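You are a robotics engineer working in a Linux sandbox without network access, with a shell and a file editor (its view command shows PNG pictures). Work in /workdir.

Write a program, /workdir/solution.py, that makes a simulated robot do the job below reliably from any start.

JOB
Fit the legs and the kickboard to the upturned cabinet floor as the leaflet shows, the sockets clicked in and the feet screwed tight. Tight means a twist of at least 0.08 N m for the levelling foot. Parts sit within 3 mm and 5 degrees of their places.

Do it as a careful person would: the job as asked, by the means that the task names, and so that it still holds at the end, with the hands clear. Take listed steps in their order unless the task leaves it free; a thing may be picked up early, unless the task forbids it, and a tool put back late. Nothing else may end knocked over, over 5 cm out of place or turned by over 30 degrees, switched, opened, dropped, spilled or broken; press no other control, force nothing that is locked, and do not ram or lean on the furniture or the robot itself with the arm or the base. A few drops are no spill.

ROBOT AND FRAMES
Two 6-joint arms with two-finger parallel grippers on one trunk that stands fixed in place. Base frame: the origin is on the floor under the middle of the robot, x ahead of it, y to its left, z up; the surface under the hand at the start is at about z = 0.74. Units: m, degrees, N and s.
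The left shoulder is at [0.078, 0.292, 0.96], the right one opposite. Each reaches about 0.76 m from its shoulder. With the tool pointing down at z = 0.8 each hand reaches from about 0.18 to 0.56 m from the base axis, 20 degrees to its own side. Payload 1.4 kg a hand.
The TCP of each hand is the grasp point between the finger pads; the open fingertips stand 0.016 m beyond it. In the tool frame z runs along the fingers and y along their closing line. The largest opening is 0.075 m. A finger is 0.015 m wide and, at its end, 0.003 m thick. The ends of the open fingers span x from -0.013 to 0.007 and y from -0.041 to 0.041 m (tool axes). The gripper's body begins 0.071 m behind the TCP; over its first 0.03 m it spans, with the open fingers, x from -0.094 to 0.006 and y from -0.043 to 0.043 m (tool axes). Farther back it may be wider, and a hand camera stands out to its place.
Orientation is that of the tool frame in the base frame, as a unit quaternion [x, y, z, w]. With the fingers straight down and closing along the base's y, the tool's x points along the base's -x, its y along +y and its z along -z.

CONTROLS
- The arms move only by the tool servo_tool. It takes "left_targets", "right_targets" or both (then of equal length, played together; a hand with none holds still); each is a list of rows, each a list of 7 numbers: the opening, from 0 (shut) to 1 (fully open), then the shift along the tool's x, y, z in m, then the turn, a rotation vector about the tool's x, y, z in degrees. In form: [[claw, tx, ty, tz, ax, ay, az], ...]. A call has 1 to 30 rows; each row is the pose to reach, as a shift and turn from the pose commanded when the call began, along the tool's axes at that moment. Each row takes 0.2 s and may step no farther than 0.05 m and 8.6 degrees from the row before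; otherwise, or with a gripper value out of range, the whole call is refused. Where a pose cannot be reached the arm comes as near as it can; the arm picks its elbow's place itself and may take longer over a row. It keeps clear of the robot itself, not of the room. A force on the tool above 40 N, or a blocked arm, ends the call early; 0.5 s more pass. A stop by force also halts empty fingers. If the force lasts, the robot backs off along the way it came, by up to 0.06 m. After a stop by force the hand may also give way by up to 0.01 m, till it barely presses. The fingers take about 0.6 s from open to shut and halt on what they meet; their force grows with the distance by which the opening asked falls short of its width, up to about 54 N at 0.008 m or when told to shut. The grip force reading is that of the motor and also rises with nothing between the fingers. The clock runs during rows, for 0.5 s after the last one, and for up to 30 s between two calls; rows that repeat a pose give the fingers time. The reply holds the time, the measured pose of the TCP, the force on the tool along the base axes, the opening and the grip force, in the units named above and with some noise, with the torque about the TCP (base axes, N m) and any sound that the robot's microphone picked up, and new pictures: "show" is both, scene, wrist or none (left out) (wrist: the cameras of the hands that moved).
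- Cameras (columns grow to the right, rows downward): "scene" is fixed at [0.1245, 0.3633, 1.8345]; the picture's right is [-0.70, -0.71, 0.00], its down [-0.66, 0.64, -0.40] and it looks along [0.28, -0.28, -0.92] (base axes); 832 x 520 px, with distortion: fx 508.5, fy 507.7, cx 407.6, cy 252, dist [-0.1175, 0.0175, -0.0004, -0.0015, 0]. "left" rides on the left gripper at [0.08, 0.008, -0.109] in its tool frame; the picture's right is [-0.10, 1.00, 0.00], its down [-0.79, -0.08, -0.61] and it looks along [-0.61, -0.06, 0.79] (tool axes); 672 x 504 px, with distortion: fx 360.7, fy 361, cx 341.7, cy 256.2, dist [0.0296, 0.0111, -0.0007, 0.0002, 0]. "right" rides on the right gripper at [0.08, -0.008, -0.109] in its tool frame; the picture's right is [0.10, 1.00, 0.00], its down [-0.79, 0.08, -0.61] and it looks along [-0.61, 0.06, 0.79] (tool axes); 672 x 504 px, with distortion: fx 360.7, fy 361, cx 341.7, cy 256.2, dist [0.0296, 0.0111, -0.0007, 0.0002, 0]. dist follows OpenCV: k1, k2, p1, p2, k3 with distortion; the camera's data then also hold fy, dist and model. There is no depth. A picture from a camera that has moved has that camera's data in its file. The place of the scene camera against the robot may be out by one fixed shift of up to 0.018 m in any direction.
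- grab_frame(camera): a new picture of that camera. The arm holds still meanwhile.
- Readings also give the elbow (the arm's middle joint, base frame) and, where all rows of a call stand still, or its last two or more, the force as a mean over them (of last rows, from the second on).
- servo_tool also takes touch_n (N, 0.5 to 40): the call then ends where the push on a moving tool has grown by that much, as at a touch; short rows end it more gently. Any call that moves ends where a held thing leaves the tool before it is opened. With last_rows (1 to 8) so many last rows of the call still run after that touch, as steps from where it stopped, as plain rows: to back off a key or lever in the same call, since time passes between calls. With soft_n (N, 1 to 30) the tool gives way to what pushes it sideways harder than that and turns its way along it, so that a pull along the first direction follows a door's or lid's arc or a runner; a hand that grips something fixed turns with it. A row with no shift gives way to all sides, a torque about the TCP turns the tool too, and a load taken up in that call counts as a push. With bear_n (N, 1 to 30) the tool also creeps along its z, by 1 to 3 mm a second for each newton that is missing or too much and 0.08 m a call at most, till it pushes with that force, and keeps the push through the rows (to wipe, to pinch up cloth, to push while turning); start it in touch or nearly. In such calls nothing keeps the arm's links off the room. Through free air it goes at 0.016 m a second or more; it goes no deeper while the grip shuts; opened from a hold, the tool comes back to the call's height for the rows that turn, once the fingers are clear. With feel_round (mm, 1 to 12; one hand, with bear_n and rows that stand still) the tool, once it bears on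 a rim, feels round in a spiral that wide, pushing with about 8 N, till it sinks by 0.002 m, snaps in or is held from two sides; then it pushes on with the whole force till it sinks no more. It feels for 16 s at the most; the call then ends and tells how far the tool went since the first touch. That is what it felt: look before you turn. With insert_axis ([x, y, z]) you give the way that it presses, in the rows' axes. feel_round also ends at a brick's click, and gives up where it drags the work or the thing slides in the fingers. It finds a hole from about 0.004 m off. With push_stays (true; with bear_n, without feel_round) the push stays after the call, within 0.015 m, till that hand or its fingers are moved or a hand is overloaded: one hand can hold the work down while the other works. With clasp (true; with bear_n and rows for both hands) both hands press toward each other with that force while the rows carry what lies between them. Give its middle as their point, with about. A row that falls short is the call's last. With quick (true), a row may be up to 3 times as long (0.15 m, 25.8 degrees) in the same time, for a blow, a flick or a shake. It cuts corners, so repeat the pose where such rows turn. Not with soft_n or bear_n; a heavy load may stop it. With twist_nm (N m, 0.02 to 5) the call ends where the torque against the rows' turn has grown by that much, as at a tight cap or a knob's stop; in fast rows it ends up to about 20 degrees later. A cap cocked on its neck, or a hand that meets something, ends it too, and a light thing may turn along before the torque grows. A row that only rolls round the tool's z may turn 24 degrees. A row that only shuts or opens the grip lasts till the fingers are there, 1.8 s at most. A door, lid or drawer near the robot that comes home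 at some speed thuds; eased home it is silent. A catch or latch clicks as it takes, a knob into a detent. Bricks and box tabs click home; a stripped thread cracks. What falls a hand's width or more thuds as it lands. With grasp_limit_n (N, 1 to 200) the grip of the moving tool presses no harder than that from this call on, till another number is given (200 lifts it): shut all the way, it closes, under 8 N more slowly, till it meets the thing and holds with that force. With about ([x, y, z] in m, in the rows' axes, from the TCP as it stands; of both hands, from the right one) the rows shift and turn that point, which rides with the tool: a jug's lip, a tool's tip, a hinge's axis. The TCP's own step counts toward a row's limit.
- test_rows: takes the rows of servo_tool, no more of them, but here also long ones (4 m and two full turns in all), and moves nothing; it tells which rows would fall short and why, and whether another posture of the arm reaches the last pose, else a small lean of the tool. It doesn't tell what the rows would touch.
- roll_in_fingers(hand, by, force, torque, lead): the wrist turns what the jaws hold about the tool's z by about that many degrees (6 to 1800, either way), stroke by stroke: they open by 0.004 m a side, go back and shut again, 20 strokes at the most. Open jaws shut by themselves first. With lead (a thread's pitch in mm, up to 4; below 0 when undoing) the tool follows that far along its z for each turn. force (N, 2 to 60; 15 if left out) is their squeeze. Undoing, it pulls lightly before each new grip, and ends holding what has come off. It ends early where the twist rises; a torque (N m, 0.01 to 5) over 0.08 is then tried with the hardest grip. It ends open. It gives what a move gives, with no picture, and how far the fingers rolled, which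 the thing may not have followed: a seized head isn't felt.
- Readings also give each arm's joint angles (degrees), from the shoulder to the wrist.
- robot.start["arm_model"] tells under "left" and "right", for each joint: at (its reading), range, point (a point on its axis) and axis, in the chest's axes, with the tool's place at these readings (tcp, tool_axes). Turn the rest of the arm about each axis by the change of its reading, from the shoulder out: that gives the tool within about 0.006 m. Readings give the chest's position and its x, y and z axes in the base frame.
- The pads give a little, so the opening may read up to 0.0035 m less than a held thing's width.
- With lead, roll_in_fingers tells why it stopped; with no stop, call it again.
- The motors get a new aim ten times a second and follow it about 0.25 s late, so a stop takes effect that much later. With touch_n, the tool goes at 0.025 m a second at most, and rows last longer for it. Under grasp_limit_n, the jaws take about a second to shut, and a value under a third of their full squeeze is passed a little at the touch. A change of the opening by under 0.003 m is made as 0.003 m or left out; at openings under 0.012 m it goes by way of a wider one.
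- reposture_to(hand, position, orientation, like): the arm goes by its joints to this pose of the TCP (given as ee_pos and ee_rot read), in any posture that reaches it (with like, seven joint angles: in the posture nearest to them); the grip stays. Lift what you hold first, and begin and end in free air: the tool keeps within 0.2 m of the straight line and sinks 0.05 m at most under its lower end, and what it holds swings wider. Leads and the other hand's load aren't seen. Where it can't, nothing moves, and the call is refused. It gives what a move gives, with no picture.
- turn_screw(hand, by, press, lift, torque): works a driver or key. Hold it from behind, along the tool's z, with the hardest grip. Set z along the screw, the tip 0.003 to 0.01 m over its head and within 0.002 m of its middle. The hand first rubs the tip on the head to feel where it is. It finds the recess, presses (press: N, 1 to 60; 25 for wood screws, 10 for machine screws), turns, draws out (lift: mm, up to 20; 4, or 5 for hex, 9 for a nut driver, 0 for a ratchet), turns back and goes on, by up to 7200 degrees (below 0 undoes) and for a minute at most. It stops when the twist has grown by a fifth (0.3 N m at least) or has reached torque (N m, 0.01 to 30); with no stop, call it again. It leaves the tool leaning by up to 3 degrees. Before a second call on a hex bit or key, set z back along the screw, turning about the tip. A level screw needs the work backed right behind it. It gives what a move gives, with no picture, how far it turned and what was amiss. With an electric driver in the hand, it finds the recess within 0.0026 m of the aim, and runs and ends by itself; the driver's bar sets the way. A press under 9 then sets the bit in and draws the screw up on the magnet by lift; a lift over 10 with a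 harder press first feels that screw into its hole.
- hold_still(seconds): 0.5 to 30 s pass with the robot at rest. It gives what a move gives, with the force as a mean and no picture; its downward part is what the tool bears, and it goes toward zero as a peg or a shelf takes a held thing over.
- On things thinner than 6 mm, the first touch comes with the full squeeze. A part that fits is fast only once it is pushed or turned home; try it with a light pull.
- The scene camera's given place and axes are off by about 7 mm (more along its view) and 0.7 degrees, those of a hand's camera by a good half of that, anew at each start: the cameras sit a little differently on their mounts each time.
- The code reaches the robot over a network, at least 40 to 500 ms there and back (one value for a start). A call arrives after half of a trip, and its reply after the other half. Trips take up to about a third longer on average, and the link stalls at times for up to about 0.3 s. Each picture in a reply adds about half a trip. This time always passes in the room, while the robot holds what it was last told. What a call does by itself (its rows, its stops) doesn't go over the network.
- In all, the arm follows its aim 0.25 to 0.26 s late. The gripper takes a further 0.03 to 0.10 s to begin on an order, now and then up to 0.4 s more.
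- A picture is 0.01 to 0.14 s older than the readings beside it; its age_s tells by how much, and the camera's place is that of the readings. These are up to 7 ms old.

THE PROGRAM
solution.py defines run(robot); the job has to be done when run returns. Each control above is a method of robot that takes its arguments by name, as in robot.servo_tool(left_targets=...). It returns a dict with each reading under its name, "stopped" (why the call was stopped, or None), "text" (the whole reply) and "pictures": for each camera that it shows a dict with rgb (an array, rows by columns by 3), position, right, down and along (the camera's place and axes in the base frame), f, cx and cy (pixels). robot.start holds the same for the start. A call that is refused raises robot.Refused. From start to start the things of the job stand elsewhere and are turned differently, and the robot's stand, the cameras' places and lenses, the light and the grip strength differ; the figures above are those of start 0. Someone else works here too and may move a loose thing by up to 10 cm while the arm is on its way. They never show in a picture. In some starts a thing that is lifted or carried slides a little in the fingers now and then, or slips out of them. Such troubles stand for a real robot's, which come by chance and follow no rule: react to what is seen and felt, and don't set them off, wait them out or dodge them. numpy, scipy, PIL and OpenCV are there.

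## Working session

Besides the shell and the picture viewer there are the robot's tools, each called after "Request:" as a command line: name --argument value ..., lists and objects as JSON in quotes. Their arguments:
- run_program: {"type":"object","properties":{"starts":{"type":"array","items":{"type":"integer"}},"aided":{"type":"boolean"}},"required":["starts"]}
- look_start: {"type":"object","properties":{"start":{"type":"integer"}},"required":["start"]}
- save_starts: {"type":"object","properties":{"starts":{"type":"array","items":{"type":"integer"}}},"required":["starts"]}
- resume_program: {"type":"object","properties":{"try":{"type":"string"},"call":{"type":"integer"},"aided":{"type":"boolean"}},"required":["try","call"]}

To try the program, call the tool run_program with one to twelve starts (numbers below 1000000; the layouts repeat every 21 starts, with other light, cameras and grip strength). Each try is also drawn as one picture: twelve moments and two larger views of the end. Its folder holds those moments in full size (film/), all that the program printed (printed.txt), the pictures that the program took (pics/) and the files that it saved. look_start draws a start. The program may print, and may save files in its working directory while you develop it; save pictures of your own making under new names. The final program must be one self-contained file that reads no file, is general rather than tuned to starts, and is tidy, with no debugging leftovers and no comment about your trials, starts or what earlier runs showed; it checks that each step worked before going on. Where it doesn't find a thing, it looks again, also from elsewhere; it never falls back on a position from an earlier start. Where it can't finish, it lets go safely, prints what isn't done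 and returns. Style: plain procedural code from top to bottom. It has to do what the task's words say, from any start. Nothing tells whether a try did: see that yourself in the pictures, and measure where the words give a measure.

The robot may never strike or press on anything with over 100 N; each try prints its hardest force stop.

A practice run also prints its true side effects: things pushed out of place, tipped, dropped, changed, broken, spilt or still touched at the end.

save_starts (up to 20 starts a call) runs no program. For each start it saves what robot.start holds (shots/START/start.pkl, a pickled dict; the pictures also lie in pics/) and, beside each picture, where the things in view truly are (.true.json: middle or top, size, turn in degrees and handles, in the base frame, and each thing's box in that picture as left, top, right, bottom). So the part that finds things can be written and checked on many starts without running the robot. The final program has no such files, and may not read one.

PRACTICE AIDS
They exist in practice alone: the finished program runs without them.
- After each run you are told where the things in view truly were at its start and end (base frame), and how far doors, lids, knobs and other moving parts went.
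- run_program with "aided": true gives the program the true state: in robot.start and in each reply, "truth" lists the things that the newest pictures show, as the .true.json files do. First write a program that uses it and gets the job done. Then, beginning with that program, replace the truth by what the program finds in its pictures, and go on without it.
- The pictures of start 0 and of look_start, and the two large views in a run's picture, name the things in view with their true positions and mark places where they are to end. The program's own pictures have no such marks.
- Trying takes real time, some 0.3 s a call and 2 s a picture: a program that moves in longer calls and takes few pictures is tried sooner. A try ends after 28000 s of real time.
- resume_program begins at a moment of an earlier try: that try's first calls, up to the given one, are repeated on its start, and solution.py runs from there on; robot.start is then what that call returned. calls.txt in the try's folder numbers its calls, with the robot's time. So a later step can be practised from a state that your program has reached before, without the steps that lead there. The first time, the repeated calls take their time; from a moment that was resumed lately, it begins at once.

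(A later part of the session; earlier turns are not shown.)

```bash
    for blocker in sorted(loose, key=lambda t: distance_to(t, middles).min())[:4]:
        WORLD["things"] = obstacles(blocker)
        freed = plan_move(things, seats)
        WORLD["things"] = everything
        plan = freed and staged_plan(blocker, picks_of(blocker), fits_of(blocker, 2))
        if plan:
            return plan
    return None


E
git rm -q --cached -r . 2>/dev/null; rm -rf .git; mv src/p60_grasping.py src_ctx6/p60_grasping_old.py
cat > src/p65_handling.py <<'E'
# ---------------------------------------------------------------- taking parts up and putting them down

SURE = {"socket": 0.82, "leg": 0.82, "clip": 0.72, "foot": 0.72}
BOARD_WEIGHT = 3.2


def measure(view, thing, slack, reaches=(22, 11, 5, 3, 2)):
    fit = fit_turned([view], thing, slack, reaches)
    dbg_fit("m", [view], [thing], drawn(thing), fit)  #D
    return fit


def standing(pose, height):
    return frame(rot_z(yaw_of(pose)), (*pose[:2, 3], height))


def sight_part(view, thing, reaches=(22, 11, 5, 3, 2)):
    """Where a view has a part that is at rest."""
    fit = measure(view, thing, slack_of(thing) * (2, 2, 2, 1, 1, 1), reaches)
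    if fit["share"] < 0.55:
        raise RuntimeError("a %s isn't where it was" % thing["kind"])
    return fit["pose"]


def holds(hand, kind):
    return abs(ARMS[hand]["opening"] + 0.001 - HOLDS[kind][0]) < (0.008 if kind == "foot" else 0.005)


def grasp(hand, kind, force):
    set_claw(hand, 0.0, 6, grasp_limit_n=force)
    dbg_arm("shut", hand)  #D
    if not holds(hand, kind):
        set_claw(hand, open_width(kind))
        raise RuntimeError("the fingers missed the %s" % kind)


def follow_up(planned, seen, kind):
    """The planned pose of a part, put where it is seen; a round one keeps its turn."""
    if kind in ("clip", "board"):
        return seen
    axis = np.cross(planned[:3, 2], seen[:3, 2])
    return frame(turn_of(axis) @ planned[:3, :3], seen[:3, 3])


def pick(plan):
    """Take a part up, looking at it on the way down. Tells whether it was where the plan had it."""
    hand, thing, grip = plan["hand"], plan["thing"], plan["grip"]
    kind, planned, poses = thing["kind"], thing["pose"], takings(thing)
    lean = inverse(planned) @ poses[pick_costs(hand, thing, poses, grip[None])[:, 0].argmin()]
    park(other_hand(hand))
    reply = travel(hand, joints_for(hand, backed_off(planned @ lean @ grip, 0.05)),
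                   claw=open_width(kind) / WIDEST, rest=2, show="wrist")
    seen = planned if kind == "board" else sight_part(hand_view(hand, reply), thing)
    thing["pose"] = frame(seen[:3, :3], (*seen[:2, 3], planned[2, 3]))
    change = step_between(planned, thing["pose"])
    turned = abs(wrap(change[5], 2 * np.pi / LIMITS[kind][0])) > 12 * DEG
    if np.linalg.norm(change[:3]) > 0.007 or (turned and kind != "foot" and not is_fallen(thing)):
        return False
    tool = follow_up(planned, seen, kind) @ lean @ grip
    unhindered(hand, glide(hand, backed_off(tool, 0.02), 0.3, rest=0))
    for _ in range(4):
        view = hand_view(hand, run_in(hand, joints_for(hand, tool), show="wrist"))
        if kind != "board":
            seen = sight_part(view, dict(thing, pose=seen), (14, 6, 3, 2))
        tool = follow_up(planned, seen, kind) @ lean @ grip
        dbg_arm("at grasp", hand, tool)  #D
        if np.linalg.norm((inverse(tool) @ tool_now(hand))[:3, 3] * (1, 0.6, 1)) < 0.003:
            break
    grasp(hand, kind, HOLDS[kind][4])
    held = inverse(tool_now(hand)) @ seen @ lean
    held[1, 3] -= apply(held, apply(grip, PAD))[1]
    ARMS[hand]["held"] = {"thing": thing, "grip": held}
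    unhindered(hand, glide(hand, raised(hand, 0.045 if kind == "board" else 0.035), 0.25))
    return True


def raised(hand, rise):
    """The tool's pose drawn up, or back where the arm doesn't reach so far."""
    tool = tool_now(hand)
    return next((pose for pose in (shifted(tool, rise * UP), backed_off(tool, rise),
                                   shifted(tool, rise / 2 * UP))
                 if leeway(joints_for(hand, pose)) > -4 * DEG), tool)


def part_now(hand):
    return tool_now(hand) @ ARMS[hand]["held"]["grip"]


def tool_for(hand, part):
    return part @ inverse(ARMS[hand]["held"]["grip"])


def over(pose, height):
    return shifted(pose, np.multiply.outer(height, UP))


def height_over(hand, pose):
    return part_now(hand)[2, 3] - pose[2, 3]


def measure_grip(view, search=True):
    """Find how the part sits in the fingers; it may have slid or swung. Tells if it was found."""
    held = ARMS[view["hand"]]["held"]
    kind, fits = held["thing"]["kind"], []
    slides = np.arange(0, 0.043 if kind == "leg" else 0.015, 0.007)
    for swing, slide in product((0, 10, -10, 20, -20), slides) if search else [(0, 0)]:
        pose = view["tool"] @ frame(rot_y(swing * DEG)) @ held["grip"]
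        thing = {"kind": kind, "pose": shifted(pose, -slide * UP)}
        fits.append(measure(view, thing, np.r_[0.004, 0.004, 0.004, 0.04, 0.04, 0.05]))
        if fits[-1]["share"] > SURE[kind]:
            break
    fit = max(fits, key=lambda fit: fit["share"])
    found = fit["share"] > SURE[kind] - 0.2 * search
    if found:
        held["grip"] = inverse(view["tool"]) @ fit["pose"]
    return found


def showing_place(hand, part):
    """A posture near to that pose of the held part, where its outline shows best."""
    held = ARMS[hand]["held"]
    shifts = np.vstack([prism(circle(0.06, 10), 0, 0.015), prism(circle(0.03, 5), 0.02, 0.05)])
    postures = joints_for(hand, tool_for(hand, shifted(part, shifts)))
    scores = np.minimum(room(hand, postures) - 0.012, np.minimum(leeway(postures) + 2 * DEG, 0))
    for k in np.nonzero(scores == 0)[0]:
        view = view_from(hand, postures[k])
        thing = {"kind": held["thing"]["kind"], "pose": view["tool"] @ held["grip"]}
        channels = visible_edges(view, [thing], drawn(), 10)[2]
        scores[k] = (1 / (channels ** 2).sum(1)).sum() * (1 - 4 * shifts[k, 2])
    return postures[scores.argmax()]


def show_part(hand, near):
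    """Measure the held part near a pose."""
    kind = ARMS[hand]["held"]["thing"]["kind"]
    view = hand_view(hand, travel(hand, showing_place(hand, near), rest=2, show="wrist"))
    if not holds(hand, kind) or not measure_grip(view):
        raise RuntimeError("the %s isn't in the fingers as it was" % kind)


def lower(hand, pose, height, force, side=0.0, step=0.002, **options):
    """Take the held part down to a height over a pose, with a push of that force."""
    kind, start = ARMS[hand]["held"]["thing"]["kind"], height_over(hand, pose)
    heights = np.linspace(start, height, int(abs(start - height) / step) + 3)[1:]
    postures = joints_for(hand, tool_for(hand, over(pose, heights)))
    load = jacobian(hand, postures[-1], pose[:3, 3])[:3].T @ (side - force * UP)
    reply = follow(hand, postures, 1.0, load=load, free=False, rest=2, **options)
    dbg_part("lower %.0f %s" % (height / MM, force), hand, pose)  #D
    if not holds(hand, kind):
        raise RuntimeError("the %s has left the fingers" % kind)
    return reply


def let_go(hand):
    """Open without strain on the part, and draw the hand up. Returns the view from there."""
    thing = ARMS[hand]["held"]["thing"]
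    thing["pose"], ARMS[hand]["held"] = part_now(hand), None
    follow(hand, posture(hand), free=False)
    goal = raised(hand, 0.045)
    set_claw(hand, open_width(thing["kind"]))
    dbg_arm("open", hand)  #D
    return hand_view(hand, unhindered(hand, glide(hand, goal, 0.4, rest=2, show="wrist")))


def best_rest(hand, wanted=None):
    """The wanted pose for putting the held part down, unless another suits the grip far better."""
    held = ARMS[hand]["held"]
    poses = rest_poses(dict(held["thing"], pose=part_now(hand)))
    poses = poses if wanted is None else np.concatenate([wanted[None], poses])
    costs = pick_costs(hand, held["thing"], poses, inverse(held["grip"])[None], 1.0)[:, 0]
    if wanted is not None:
        costs += 0.3 * np.linalg.norm(poses - wanted, axis=(1, 2)) ** 0.5
    if not np.isfinite(costs.min(initial=np.inf)):
        raise RuntimeError("there is no place to put the %s down" % held["thing"]["kind"])
    return poses[costs.argmin()]


def put_down(hand, wanted=None):
    """Set the held part down, to take it anew."""
    thing = ARMS[hand]["held"]["thing"]
    pose = best_rest(hand, wanted)
    if thing["kind"] == "board":
        show_board(hand, over(pose, 0.05), [])
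    else:
        show_part(hand, over(pose, 0.04))
    pose = best_rest(hand, pose)
    travel(hand, joints_for(hand, tool_for(hand, over(pose, 0.025))), 0.6)
    run_in(hand, joints_for(hand, tool_for(hand, over(pose, 0.005))))
    for height in (-0.001, -0.003):
        lower(hand, pose, height, 0)
    view = let_go(hand)
    thing["pose"] = frame(pose[:3, :3], (*thing["pose"][:2, 3], pose[2, 3]))
    if thing["kind"] == "board":
        view = hand_view(other_hand(hand))
    seen = sight_part(view, thing)
    thing["pose"] = frame(seen[:3, :3], (*seen[:2, 3], pose[2, 3]))


E
cat > src/p70_fitting.py <<'E'
# ---------------------------------------------------------------- fitting the small parts

THREAD = 0.012
PITCH = 0.004
# Per part: the heights over home and the pushes by which it goes down, once it has entered.
WAYS_DOWN = {"socket": [(-0.0005, force) for force in (8, 16, 22, 28, 33)],
             "leg": [(0.002, 0), (-0.001, 4)], "clip": [(0.03, 0), (0.005, 0), (-0.001, 4)],
             "foot": [(THREAD + 0.008, 0), (THREAD + 0.002, 0), (THREAD - 0.002, 0)]}


def fitted(kind, seat):
    return next((t for t in things_of(kind) if t.get("seat") == seat), None)


def floor_near(view, seat, others):
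    """The floor's pose as a view has it, weighted toward one seat."""
    things = floor_things(WORLD["floor"]["pose"])
    things.insert(0, things.pop(seat + 1))
    things += [t for t in obstacles() if "seat" in t and t["kind"] in ("socket", "leg")]
    others = drawn(WORLD["floor"], *things) + others
    fit = fit_edges([view], things, others, np.r_[0.006, 0.006, 0.002, 0.005, 0.005, 0.02],
                    (10, 5, 3, 2))
    dbg_fit("floor", [view], things, others, fit)  #D
    if fit["share"] < 0.55 or fit["count"] < 25:
        raise RuntimeError("the cabinet floor isn't where it was")
    move_floor(standing(fit["pose"], FLOOR_TOP) @ frame(place=-SEATS[seat]))
    return fit["pose"] @ frame(place=-SEATS[seat])


def sight_home(view, seat, target):
    """The held part's fitted pose as a view has it; target gives it in the floor's frame."""
    held = ARMS[view["hand"]]["held"]
    held["thing"]["pose"] = view["tool"] @ held["grip"]
    return floor_near(view, seat, [held["thing"]]) @ target


def best_target(hand, seat):
    """The held part's fitted pose in the floor's frame, turned as suits the grip."""
    held = ARMS[hand]["held"]
    kind = held["thing"]["kind"]
    costs = seat_costs(hand, held["thing"], seat, inverse(held["grip"])[None], 1.0)[:, 0]
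    if not np.isfinite(costs.min()):
        raise RuntimeError("the %s can't be fitted as it is held" % kind)
    return home_of(kind, seat, turns_of(kind)[costs.argmin()])


def line_up(hand, seat):
    """Measure the held part beside its seat and bring it over that. Returns its target."""
    rim = FITS[ARMS[hand]["held"]["thing"]["kind"]][1]
    show_part(hand, over(WORLD["floor"]["pose"] @ best_target(hand, seat), rim + 0.018))
    target = best_target(hand, seat)
    waiting = tool_for(hand, over(WORLD["floor"]["pose"] @ target, rim + 0.016))
    if leeway(joints_for(hand, waiting)) > -4 * DEG:
        travel(hand, joints_for(hand, waiting), 0.6, rest=0)
    return target


def hover(hand, seat, target, home):
    """Bring the held part to just over the rim. Returns its fitted pose and whether it is true.

    The second joint alone lets the part down the last bit, so the part waits on that joint's arc.
    """
    kind = ARMS[hand]["held"]["thing"]["kind"]
    rim = over(home, FITS[kind][1])
    drop = jacobian(hand, posture(hand), rim[:3, 3])[:3, 1]
    drop /= -drop[2]
    reply = run_in(hand, joints_for(hand, tool_for(hand, shifted(rim, -0.0025 * drop))), show="wrist")
    for trims in range(4):
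        view = hand_view(hand, reply)
        if kind == "socket":
            measure_grip(view, False)
        home = sight_home(view, seat, target)
        place = part_now(hand)[:3, 3]
        miss = place - over(home, FITS[kind][1])[:3, 3]
        height, miss = miss[2], miss + miss[2] * drop
        dbg("hover", kind, trims, height / MM, (miss / MM).round(1))  #D
        if height < 0.005 and np.linalg.norm(miss) < FITS[kind][2]:
            return home, True
        if trims == 3 or not 0.0005 < height < 0.005 or np.linalg.norm(miss) > 0.005:
            return home, False
        reply = trim(hand, place, miss, show="wrist")


def enter(hand, seat, target):
    """Let the held part down on its seat until it sinks in. Returns its fitted pose, if it does."""
    kind = ARMS[hand]["held"]["thing"]["kind"]
    rim, depth = FITS[kind][1], 0.005 if kind == "socket" else 0.008
    home = WORLD["floor"]["pose"] @ target
    for attempt in range(4):
        home, true = hover(hand, seat, target, home)
        if not true:
            continue
        follow(hand, posture(hand) + (0, 0.7 * DEG, 0, 0, 0, 0), free=False)
        dbg_part("dropped", hand, over(home, rim))  #D
        view = hand_view(hand, lower(hand, home, rim - depth, 0, show="wrist"))
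        home = sight_home(view, seat, target)
        miss = apply(inverse(over(home, rim)), part_now(hand)[:3, 3])
        dbg_part("landed %d" % attempt, hand, over(home, rim))  #D
        if miss[2] < -0.4 * depth or (kind == "socket" and np.hypot(*miss[:2]) < 0.0008):
            return home
    return None


def push_home(hand, seat, target, home):
    """Take a part that has entered all the way down. Tells whether it got there."""
    kind = ARMS[hand]["held"]["thing"]["kind"]
    WORLD["sounds"] = ""
    for height, force in WAYS_DOWN[kind]:
        lower(hand, home, height, force)
        if kind == "socket" and "snap" in WORLD["sounds"]:
            return True
    for _ in range(3):
        view = hand_view(hand, follow(hand, posture(hand), free=False, show="wrist"))
        measure_grip(view, False)
        home = sight_home(view, seat, target)
        miss = step_between(over(home, THREAD * (kind == "foot")), part_now(hand))
        dbg("pushed", kind, mmd(miss))  #D
        if miss[2] < (0.0012 if kind == "socket" else 0.004) and (kind != "clip" or abs(miss[5]) < 2 * DEG):
            return True
        lower(hand, home, *WAYS_DOWN[kind][-1])
    return False


def seated_pose(kind, seat, pose):
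    """A part's pose on its seat, if a measured pose in the floor's frame is about that."""
    home = home_of(kind, seat, yaw_of(pose) - (wrap(yaw_of(pose), np.pi / 2) if kind in ("socket", "leg") else 0))
    miss = pose[:3, 3] - home[:3, 3]
    dbg("seated?", kind, mmd(step_between(home, pose)), yaw_of(pose) / DEG)  #D
    if np.hypot(*miss[:2]) > 0.005 or tilt_of(pose) > 6 * DEG or miss[2] > 0.005 + THREAD * (kind == "foot"):
        return None
    return WORLD["floor"]["pose"] @ over(home, np.clip(miss[2], 0, THREAD * (kind == "foot")))


def fit_part(hand, seat):
    """Fit the held part, and see that it stays."""
    thing = ARMS[hand]["held"]["thing"]
    kind = thing["kind"]
    for _ in range(4):
        target = line_up(hand, seat)
        home = enter(hand, seat, target)
        if home is not None and push_home(hand, seat, target, home):
            break
        rise = FITS[kind][1] + 0.018 - height_over(hand, WORLD["floor"]["pose"] @ target)
        unhindered(hand, glide(hand, raised(hand, max(rise, 0.005)), 0.2))
    else:
        raise RuntimeError("the %s doesn't go into its place" % kind)
    view = let_go(hand)
    floor = floor_near(view, seat, [])
    thing["pose"] = over(floor @ target, THREAD * (kind == "foot"))
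    fit = measure(view, thing, spread(3, 3), (10, 5, 3, 2))
    pose = seated_pose(kind, seat, inverse(floor) @ fit["pose"])
    dbg_truth(kind, thing["pose"][:2, 3])  #D
    if fit["share"] < 0.5 or pose is None:
        raise RuntimeError("the %s hasn't stayed in its place" % kind)
    thing.update(seat=seat, pose=pose)


# ---------------------------------------------------------------- screwing the feet in

KNOB = 0.055


def widest_stroke(hand, top, things):
    """Tool turns for the widest clockwise stroke about a foot, with as little pitch as will do."""
    bearing = bearing_of(hand, top)
    best, most = [], 0
    for pitch in np.arange(0, 42, 4) * DEG:
        turns = hand_turn(bearing + np.arange(78, -79, -6) * DEG, pitch)
        tools = frame(turns, top) @ frame(place=-PAD)
        labels, count = ndimage.label(strain(hand, tools, WIDEST, things, 0.012) < 0.4)
        for label in range(1, count + 1):
            worth = (labels == label).sum() * np.exp(-pitch / (45 * DEG))
            if worth > most:
                best, most = turns[labels == label], worth
    return most, hand, best


def sight_foot(view, foot):
    """Measure how far a foot has yet to go in."""
    seat = foot["seat"]
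    fit = measure(view, foot, np.r_[0.003, 0.003, 0.003, 0.02, 0.02, 0.3], (14, 6, 3, 2))
    if fit["share"] < 0.5:
        raise RuntimeError("a foot isn't where it was")
    home = WORLD["floor"]["pose"] @ home_of("foot", seat)
    height = fit["pose"][2, 3] - home[2, 3]
    foot["pose"] = over(standing(fit["pose"], home[2, 3]), np.clip(height, 0, THREAD))
    dbg("foot height", height / MM)  #D
    dbg_truth("foot", home[:2, 3])  #D
    return height


def resists(hand, top):
    """Twist the held foot a little further with the hardest grip. Tells whether it stays behind."""
    set_claw(hand, 0.0, 6, grasp_limit_n=200)
    goal = frame(rot_z(-4 * DEG), top) @ shifted(tool_now(hand), -top)
    follow(hand, joints_for(hand, goal), free=False, rest=3)
    short = step_between(goal, tool_now(hand))[5]
    dbg_arm("twist", hand, goal)  #D
    follow(hand, posture(hand), free=False)
    return short > 1.5 * DEG


def screw_tight(foot):
    """Turn a foot in by its knob, stroke by stroke, until it is down and tight."""
    top = apply(foot["pose"], KNOB * UP)
    things = obstacles(foot, fitted("leg", foot["seat"]))
    _, hand, turns = max((widest_stroke(hand, top - THREAD * UP, things) for hand in HANDS),
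                         key=lambda stroke: stroke[0])
    if len(turns) < 5:
        raise RuntimeError("no hand has room to turn a foot")
    dbg("STROKE", hand, len(turns), np.arccos(-turns[0][2, 2]) / DEG)  #D
    park(other_hand(hand))
    above = backed_off(frame(turns[len(turns) // 2], top) @ frame(place=-PAD), 0.03)
    reply = travel(hand, joints_for(hand, above), claw=1.0, rest=2, show="wrist")
    sight_foot(hand_view(hand, reply), foot)
    reached = len(turns) // 2
    for _ in range(int(1500 / (6 * len(turns) - 12)) + 4):
        tools = frame(turns, apply(foot["pose"], KNOB * UP)) @ frame(place=-PAD)
        reply = follow(hand, joints_for(hand, tools[reached::-1]), rest=2, show="wrist")
        height = sight_foot(hand_view(hand, unhindered(hand, reply)), foot)
        grasp(hand, "foot", 15)
        sink = np.minimum(PITCH * np.arange(len(turns)) / 60, max(height, 0))
        reply = follow(hand, joints_for(hand, over(tools, -sink)), free=False, rest=2, twist_nm=0.15)
        dbg_arm("turned", hand, tools[-1])  #D
        reached = int((turns * tool_now(hand)[:3, :3]).sum((1, 2)).argmax())
        foot["pose"] = over(foot["pose"], -sink[reached])
        if reply["stopped"] and height - sink[reached] < 0.003:
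            foot["tight"] = resists(hand, apply(foot["pose"], KNOB * UP))
        set_claw(hand, WIDEST)
        if foot.get("tight"):
            unhindered(hand, glide(hand, raised(hand, 0.03), 0.4))
            foot["pose"] = WORLD["floor"]["pose"] @ home_of("foot", foot["seat"])
            return
    raise RuntimeError("a foot doesn't get tight")


E
cat > src/p80_board.py <<'E'
# ---------------------------------------------------------------- the kickboard

RAILS = np.array([(-0.115, -0.01, 0.022), (0.115, -0.01, 0.022)])


def best_lookout(hand, groups, points):
    """A clear posture from which the camera measures groups of things best at these points."""
    postures = lookouts(hand, points.mean(0), (0.2, 0.45), 4000)
    postures = postures[room(hand, postures) > 0.04][:50]
    doubts = []
    for q in postures:
        view, doubt = view_from(hand, q), 0.0
        for group in groups:
            others = drawn(*sum(groups, []), WORLD["floor"]) + sum(
                (other for other in groups if other is not group), [])
            edges, normals, _ = visible_edges(view, group, others, 4, 8.0)
            rows = edge_rows(view, edges, normals, points.mean(0))
            spreads = np.linalg.inv(rows.T @ rows + np.diag(spread(20, 5) ** -2))
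            for point in points - points.mean(0):
                carry = np.c_[np.eye(3), np.cross(point, np.eye(3))]
                doubt += np.trace(carry @ spreads @ carry.T)
        doubts.append(doubt)
    if not doubts:
        raise RuntimeError("the %s camera has no place to look from" % hand)
    dbg("lookout", len(doubts), np.sqrt(np.sort(doubts)[:3] / len(points)) / MM)  #D
    return postures[np.argmin(doubts)]


def floor_group():
    return floor_things(WORLD["floor"]["pose"]) + [
        t for t in obstacles() if "seat" in t and t["kind"] in ("socket", "leg")]


def sight_board(view, pose, with_floor):
    """The board's pose as a view has it; with the floor in view too, it is set against that."""
    board = {"kind": "board", "pose": pose}
    fits = []
    for sag in (0, 4, -4, 8, -8):
        fits.append(measure(view, dict(board, pose=pose @ frame(rot_y(sag * DEG))), spread(10, 4)))
        if fits[-1]["share"] > 0.68:
            break
    fit = max(fits, key=lambda fit: fit["share"])
    if fit["share"] < 0.5:
        raise RuntimeError("the board isn't where it should be")
    if not with_floor:
        return fit["pose"]
    floor = floor_near(view, 2, [dict(board, pose=fit["pose"])])
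    return WORLD["floor"]["pose"] @ inverse(floor) @ fit["pose"]


def watch_board(hand, with_floor=True):
    """Measure the held board with the other hand's camera."""
    if not holds(hand, "board"):
        raise RuntimeError("the board has left the fingers")
    pose = sight_board(hand_view(other_hand(hand)), part_now(hand), with_floor)
    ARMS[hand]["held"]["grip"] = inverse(tool_now(hand)) @ pose


def show_board(hand, pose, groups):
    """Carry the board to a pose, and have the other hand's camera watch it."""
    park(other_hand(hand))
    travel(hand, joints_for(hand, tool_for(hand, pose)), 0.4)
    board = {"kind": "board", "pose": part_now(hand)}
    lookout = best_lookout(other_hand(hand), [[board]] + groups, apply(pose, RAILS))
    travel(other_hand(hand), lookout, rest=2)
    watch_board(hand, bool(groups))


def rail_misses(pose, target):
    """How far each of the board's rails is from its place, in the floor's axes."""
    return apply(inverse(WORLD["floor"]["pose"]) @ pose, RAILS) - apply(target, RAILS)


def slide_on(hand, target):
    """Lean the board on the clips' heads and let its rails down over them. Tells if both went."""
    for _ in range(6):
        waiting = WORLD["floor"]["pose"] @ shifted(target, (0, 0.005, FITS["board"][1]))
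        run_in(hand, joints_for(hand, tool_for(hand, waiting)))
        watch_board(hand)
        miss = rail_misses(part_now(hand), target)
        dbg("waiting", (miss / MM).round(1).tolist())  #D
        if abs(miss[:, 0].mean()) < 0.002 and np.ptp(miss[:, 1:], axis=0).max() < 0.004:
            break
    for height, push in ((0.028, 0), (0.022, 0), (0.016, 0), (0.011, 0), (0.005, 0), (-0.001, 2)):
        floor = WORLD["floor"]["pose"]
        lower(hand, floor @ target, height, push, -1.5 * floor[:3, 1] * (height > 0.01), 0.001)
        watch_board(hand)
        miss = rail_misses(part_now(hand), target)
        dbg("sliding", height / MM, (miss / MM).round(1).tolist())  #D
        if miss[:, 2].max() > max(height + 0.007, 0.016):
            return False
    return miss[:, 2].max() < 0.004 and np.abs(miss[:, 1]).max() < 0.003


def fit_board(hand):
    """Slide the held board down on the clips, and see that it stays."""
    board, target = ARMS[hand]["held"]["thing"], best_target(hand, 0)
    show_board(hand, WORLD["floor"]["pose"] @ shifted(target, (0, 0.02, 0.045)), [floor_group()])
    for _ in range(5):
        if slide_on(hand, target):
            break
        lower(hand, WORLD["floor"]["pose"] @ target, FITS["board"][1] + 0.006, 0)
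        watch_board(hand)
    else:
        raise RuntimeError("the board doesn't go down on the clips")
    let_go(hand)
    pose, board["pose"] = board["pose"], shifted(board["pose"], -UP)
    board["pose"] = sight_board(hand_view(other_hand(hand)), pose, True)
    dbg("board", (rail_misses(board["pose"], target) / MM).round(1).tolist())  #D
    if np.abs(rail_misses(board["pose"], target)).max() > 0.004:
        raise RuntimeError("the board hasn't stayed in its place")
    board["seat"] = 0


E
cat > src/p90_run.py <<'E'
# ---------------------------------------------------------------- the job

STEPS = {"socket": (0, 1, 2, 3), "leg": (0, 1, 2, 3), "clip": (2, 3), "foot": (0, 1, 2, 3),
         "board": (0,)}


def get_ready():
    """Calibrate both arms by the cabinet floor."""
    for hand in HANDS:
        view = hand_view(hand, WORLD["robot"].start)
        fit = None if WORLD["floor"] or WORLD["reply"] is not WORLD["robot"].start else sight_floor(view)
        if fit:
            know_floor(view, fit)
    for hand in HANDS:
        park(other_hand(hand))
        calibration_tour(hand)


def free_seats(kind):
    return [seat for seat in STEPS[kind] if not fitted(kind, seat)]


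def loose_feet():
    return [foot for foot in things_of("foot") if "seat" in foot and not foot.get("tight")]


def next_step():
    """Do the next thing that the leaflet asks for."""
    if loose_feet():
        screw_tight(loose_feet()[0])
        return
    kind = next(kind for kind in STEPS if free_seats(kind))
    things = [thing for thing in things_of(kind) if "seat" not in thing]
    if not things:
        raise RuntimeError("a %s isn't to be found" % kind)
    plan = plan_move(things, free_seats(kind)) or clearing_plan(things, free_seats(kind))
    if not plan:
        raise RuntimeError("no hand can take a %s to its place" % kind)
    dbg_plan(plan)  #D
    if not pick(plan):
        return
    if plan["seat"] is None:
        put_down(plan["hand"], plan["pose"])
    elif kind == "board":
        fit_board(plan["hand"])
    else:
        fit_part(plan["hand"], plan["seat"])


def set_aside(hand):
    """Put down what the hand still holds: in a good place, or else straight below."""
    kind = ARMS[hand]["held"]["thing"]["kind"]
    try:
        glide(hand, raised(hand, 0.02), 0.3)
        put_down(hand)
    except RuntimeError:
        if ARMS[hand]["held"] and holds(hand, kind):
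            lowest = apply(part_now(hand), corners(kind))[:, 2].min()
            glide(hand, shifted(tool_now(hand), (TABLE - lowest) * UP), 0.2, free=False, touch_n=4)


def withdraw():
    """Empty the hands and take them clear of the work."""
    for hand, arm in ARMS.items():
        if arm["held"] and holds(hand, arm["held"]["thing"]["kind"]):
            set_aside(hand)
        arm["held"] = None
        if arm["claw"] < 0.5:
            set_claw(hand, min(max(arm["opening"] + 0.02, 0.045), WIDEST))
            glide(hand, raised(hand, 0.04), 0.3)
    for hand in HANDS:
        park(hand)


def undone():
    missing = ["%d x %s not fitted" % (len(free_seats(kind)), kind) for kind in STEPS if free_seats(kind)]
    return missing + ["a foot not tight"] * len(loose_feet())


def run(robot):
    begin(robot)
    dbg_resume(robot)  #D
    troubles = 0
    for _ in range(90):
        try:
            if not WORLD["known"]:
                withdraw()
                if not WORLD["sightings"] or WORLD["ground"] is None and troubles:
                    get_ready()
                survey()
            dbg_state("step")  #D
            next_step()
        except (RuntimeError, robot.Refused) as trouble:
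            print("Trouble: %s." % trouble)
            dbg("TROUBLE", trouble)  #D
            WORLD["failed"] += [tool_now(hand) for hand in HANDS]
            WORLD["known"], troubles = False, troubles + 1
        if troubles > 12 or not undone():
            break
    try:
        withdraw()
    except (RuntimeError, robot.Refused) as trouble:
        print("The hands aren't clear: %s." % trouble)
    print("Not done: " + ", ".join(undone()) + "." if undone() else "All parts are fitted.")
E
python3 - <<'E'
def sub(p,a,b):
    s=open(p).read(); assert a in s,(p,a); open(p,'w').write(s.replace(a,b))
sub('src/p40_moving.py','''                 views=[], random=np.random.default_rng(0),
''','''                 views=[], failed=[], known=False, ground=None, random=np.random.default_rng(0),
''')
sub('src/p40_moving.py','''        lag = arm["aim"] - arm["q"] - arm["drag"][:, 0]
''','''        lag = arm["aim"] - arm["q"] - arm["drag"][:, 0] - burden(hand, arm["q"])
''')
sub('src/p40_moving.py','''def note(reply):''','''def burden(hand, q):
    """How far the weight of the board, if the hand holds it, bends each joint."""
    held = ARMS[hand]["held"]
    if not held or held["thing"]["kind"] != "board":
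        return np.zeros(6)
    middle = apply(tool_at(hand, q) @ held["grip"], 0.055 * UP)
    return jacobian(hand, q, middle)[2] * BOARD_WEIGHT / STIFFNESS


def note(reply):''')
sub('src/p40_moving.py','''WIDEST = 0.075
''','''WIDEST = 0.075
BOARD_WEIGHT = 3.2
''')
sub('src/p65_handling.py','BOARD_WEIGHT = 3.2\n','')
sub('src/p40_moving.py','''    went = (arm["q"] - before) / DEG
''','''    went = (arm["q"] - before) / DEG
    lag = arm["aim"] - arm["q"] - burden(hand, arm["q"])
''')
sub('src/p40_moving.py','''miss = arm["aim"][j] - arm["q"][j] - row @ arm["drag"][j]''','''miss = lag[j] - row @ arm["drag"][j]''')
sub('src/p40_moving.py','''        lead = arm["drag"][:, 0] + arm["drag"][:, 1] * (side + way) / 2 + torque / STIFFNESS
''','''        lead = (arm["drag"][:, 0] + arm["drag"][:, 1] * (side + way) / 2 + torque / STIFFNESS
                + burden(hand, q))
''')
s=open('src/p55_survey.py').read(); i=s.index('def survey(views):')
s=s[:i]+'''def refind_floor(views):
    """Follow the floor if it has been moved."""
    fits = [fit for fit in map(sight_floor, views[::2]) if fit]
    if fits:
        pose = standing(max(fits, key=lambda fit: fit["count"] * fit["share"])["pose"], FLOOR_TOP)
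        if np.abs(step_between(WORLD["floor"]["pose"], pose) / spread(4, 1)).max() > 1:
            move_floor(pose)


def survey():
    """Look over the table, and once more from other places if something is missing."""
    views, WORLD["views"] = [place_view(view) for view in WORLD["views"]], []
    for _ in range(2):
        for hand in HANDS[::-1]:
            park(other_hand(hand))
            views += survey_tour(hand)
        dbg_views(views)  #D
        if WORLD["ground"] is not None:
            refind_floor(views)
        find_things(views)
        dbg_world()  #D
        if all(len(things_of(kind)) == count for kind, count in COUNTS.items()):
            break
    if WORLD["ground"] is None:
        points = np.vstack([apply(t["pose"], corners(t["kind"])) for t in WORLD["things"]])
        WORLD["ground"] = ConvexHull(points[:, :2]).equations
    WORLD["known"] = True


'''
open('src/p55_survey.py','w').write(s)
open('hooks.py','a').write('''def dbg_plan(p):
    t=p['thing']; T=t['pose']@p['grip']
    dbg('PLAN',t['kind'],(middle_of(t)/MM).round(),'tilt %.0f'%(tilt_of(t['pose'])/DEG),p['hand'],'seat',p['seat'],'slant %.0f'%(np.arccos(-T[2,2])/DEG),'pad',(apply(p['grip'],PAD)/MM).round(),(joints_for(p['hand'],T)/DEG).round(),*([] if p['seat'] is not None else ['to',(p['pose'][:3,3]/MM).round(),'tilt %.0f'%(tilt_of(p['pose'])/DEG)]))
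def dbg_resume(robot):
    if _STATE: restore(robot)
''')
E
python3 build.py dev; export OMP_NUM_THREADS=1 OPENBLAS_NUM_THREADS=1; cat > tmp/pl.py <<'E'
from w import *
for s in map(int,sys.argv[1:]):
    world(s); t0=time.time(); out=''
    for kind in STEPS:
        for k in range(12):
            seats=free_seats(kind); loose=[t for t in things_of(kind) if 'seat' not in t]
            if not seats or not loose: break
            p=plan_move(loose,seats) or clearing_plan(loose,seats)
            if not p:
                out+=' !!%s%s'%(kind,[(middle_of(t)[:2]/MM).round().tolist() for t in loose])
                for t,x in zip(loose,seats): seat_it(t,x)
                break
            t=p['thing']; T=t['pose']@p['grip']; G=GRIPS[t['kind']]; c=G[1][np.abs(G[0]-p['grip']).sum((1,2)).argmin()]
            out+=' %s%s%s/%.0f%s'%(t['kind'][0],p['hand'][0].upper(),p['seat'] if p['seat'] is not None else '_' if p['pose'][2,2]>.9 else '~',slant(T),'' if not c else '*%.0f'%(100*c))
            if p['seat'] is None: t['pose']=p['pose']
            else: seat_it(t,p['seat'])
            if t['kind']=='board' and p['seat'] is None: out+=str((p['pose'][:2,3]/MM).round())+'%.0f'%(yaw_of(p['pose'])/DEG)
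    print(s,'%.0fs'%(time.time()-t0),out,flush=True)
E
cat >> tmp/w.py <<'E'
_w=world
def world(s):
    _w(s); WORLD.setdefault('failed',[]); WORLD['known']=True
    WORLD['ground']=ConvexHull(np.vstack([apply(t["pose"], corners(t["kind"])) for t in WORLD["things"]])[:,:2]).equations
E
cd tmp; python3 -c "
from w import *
print({k:len(v[0]) for k,v in GRIPS.items()})"; (python3 pl.py 0 1 2 3 4 5 6 7 8 9 10 > i1.txt 2>&1 & python3 pl.py 20 17 11 12 13 14 15 16 18 19 > i2.txt 2>&1; wait); cat i1.txt i2.txt
```

```text
2510 lines
{'socket': 6084, 'leg': 7152, 'clip': 2406, 'foot': 7152, 'board': 2224}
0 48s  sL2/10 sL3/10 sL0/10 sL1/10 lL2/15 lL3/10 lL0/10 lL1/10 cR2/28 cR3/12 fL2/5 fR3/10 fR0/20 fR1/10 bL0/15
1 51s  sL_/50 sL2/10 sL3/25 sL0/10 sL1/10 lL2/10 lL3/10 lL0/10 lL1/15 cL2/4 cR_/28 cL3/12 fL2/39*6 fR3/15 fL0/20 fR1/10 bL0/15
2 36s  sL3/10 sL2/10 sL1/10 sL0/27*6 lL3/20 lL2/30 lL1/10 lL0/35 cL3/28 cR_/12 cL2/12 fR3/30 fL2/10 fR1/10 fR0/40 bL0/30*0
3 53s  sL2/10 sL_/45 sR3/10 sL0/10 sL1/10 lL2/10 lL3/40 lL0/35 lL1/10 cR_/12*6 cL2/12 cR3/12 fR_/55 fL2/10 fR3/15 fR0/35 fR1/10 bL0/48*2
4 39s  sL0/20 sL1/10 sL2/10 sL3/10 lL0/30 lL1/20 lL2/10 lL3/35 cR2/12 cR_/36 cL3/12 fR0/25 fR_/45 fL1/10 fR2/10 fL3/25 bL_/45*0[ 350. -220.]-60 bR0/12
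5 50s  sL2/10 sL3/10 sL0/10 sL1/10 lL2/10 lL3/40 lL0/10 lL1/0 cR2/40 cR3/12 fL2/40 fR3/10 fR~/23 fL0/41 fR1/10 bL0/15*0
6 40s  sL3/20 sL2/10 sL1/10 sL0/10 lL_/70 lL3/35 lL2/10 lL1/10 lL0/10 cR3/20 cR_/33*9 cL2/12 fR3/25 fL2/15 fR1/10 fR0/40 bL0/39
7 46s  sL_/40 sR3/15 sL2/10 sL1/10 sL0/10 lL_/57*6 lL3/30 lL2/15 lR1/10 lL0/10 cR3/20 cR_/12 cL2/12 fR3/20 fL2/25 fR1/10 fL0/10 !!board[[661.0, 73.0]]
8 56s  sL3/10 sL2/10 sL1/10 sL0/25 lL3/30 lL2/10 lL1/10 lL0/10 cR3/12 cL2/0 fR3/10 fR~/50 fL2/56 fR1/10 fR0/25 bL0/15
9 42s  sL3/10 sL2/15 sL_/35 sL1/10 sL0/10 lL3/40 lL2/10 lL1/10 lL0/30 cR3/24 cL2/28 fR3/30 fL2/20 fR1/10 fL0/25 bL0/15
10 49s  sL2/10 sL_/35 sR3/10 sL0/10 sL1/10 lL2/30 lL3/30 lL0/10 lL1/10 cR_/12 cL2/12 cR3/12 fL2/10 fR3/20 fL0/10 fR1/10 bL0/15
20 42s  sL1/20 sL3/10 sL2/27*6 !!socket[[723.0, 57.0]] lL1/10 lL_/70 lR0/10 lL3/10 lL2/10 cR3/28 cR2/12 fL1/40 fR0/35 fR3/35 fR2/10 bR_/75*4[430. 340.]-150 bL0/12
17 41s  sL2/10 sL_/55 sL0/10 sR1/10 !!socket[[800.0, 246.0]] lL2/10 lL3/35 lL0/10 lL1/15 cR2/32 cR3/12 fR2/35 fR3/10 fR0/20 fR1/10 bR0/48*2
11 69s  sL3/20 sL2/10 sL1/10 sL0/10 lL3/25 lL2/15 lL1/10 lL0/10 cR3/0 fR_/10 cR_/12 cL2/12 fR3/10 fL_/0*9 fL2/10 fR1/10 fR0/10 bL0/15
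12 50s  sL2/10 sL3/15 sL0/10 sL1/10 lL2/10 lL_/50 lL3/35 lL0/25 lR1/10 cL2/20 cR3/12 fL2/15 fR3/15 fR0/30 fR1/10 bL0/24*0
13 43s  sL3/20 sL2/10 sL1/10 sL0/10 lL_/45*9 lL_/55 lL3/35 lL2/10 lL1/10 lL0/15 cR3/20 cR_/4 cL2/12 fR3/30 fL2/25 fR1/10 fR0/40 bR_/72*14[430. 420.]-135 bL0/9*0
14 46s  sL3/25 sL2/10 sL1/10 sL0/10 lL_/70 lR3/10 lL2/10 lL1/20 lL_/55 lL0/10 cR3/12 cR2/24 fR3/10 fR2/30 fR1/10 fR0/35 bL0/30*0
15 55s  sL2/10 sL3/25 sL0/10 sL1/10 lL2/10 lR3/40 lL0/10 lL1/15 cR_/12 cL2/12 cR3/8 fR~/19 fL2/46 fR3/25 fR0/10 fR1/15 bR0/30*0
16 56s  sL2/10 sL3/25 sL0/10 sL1/10 lL2/10 lL_/55 lR3/10 lL_/50 lL0/10 lL1/10 cR_/24 cL2/12 cR3/12 fL2/20 fR3/10 fR0/20 fR1/10 bL0/30*0
18 45s  sL2/10 sL3/10 sL0/25 sL1/10 lL2/30 lL3/30 lL0/25 lL1/10 cL2/12 cR3/16 fL2/10 fR3/15 fR0/40 fR1/10 bL0/15
19 31s  sL3/20 sL2/10 sL1/10 sL0/10 lL3/40 lL2/15 lL1/10 lL0/10 cR3/12 cR2/40 fR3/10 fR1/10 fR0/35 bL0/48*2
```

```bash
cd /workdir && ls && wc -l src/*
```

```text
an1.py
an10.py
an11.py
an12.py
an13.py
an14.py
an2.py
an3.py
an4.py
an5.py
an6.py
an7.py
an8.py
an9.py
base0.py
base1.py
build.py
det.py
dev.py
exp1.py
exp2.py
exp3.py
exp4.py
exp5.py
exp6.py
exp7.py
exp8.py
exp9.py
fake.py
fg1.py
fitpic.py
hooks.py
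kin.py
lib_dev.py
pic.py
pics
replay.py
runs
sh1.py
shapefit.py
sheet.py
shots
solution.py
src
src_ctx6
start0
t_floor.py
tmp
   109 src/p00_head.py
   139 src/p10_shapes.py
   209 src/p20_vision.py
   102 src/p30_arm.py
   208 src/p40_moving.py
   228 src/p45_clearance.py
   235 src/p50_calibration.py
   294 src/p55_survey.py
   240 src/p60_planning.py
   197 src/p65_handling.py
   236 src/p70_fitting.py
   114 src/p80_board.py
   104 src/p90_run.py
  2415 total
```

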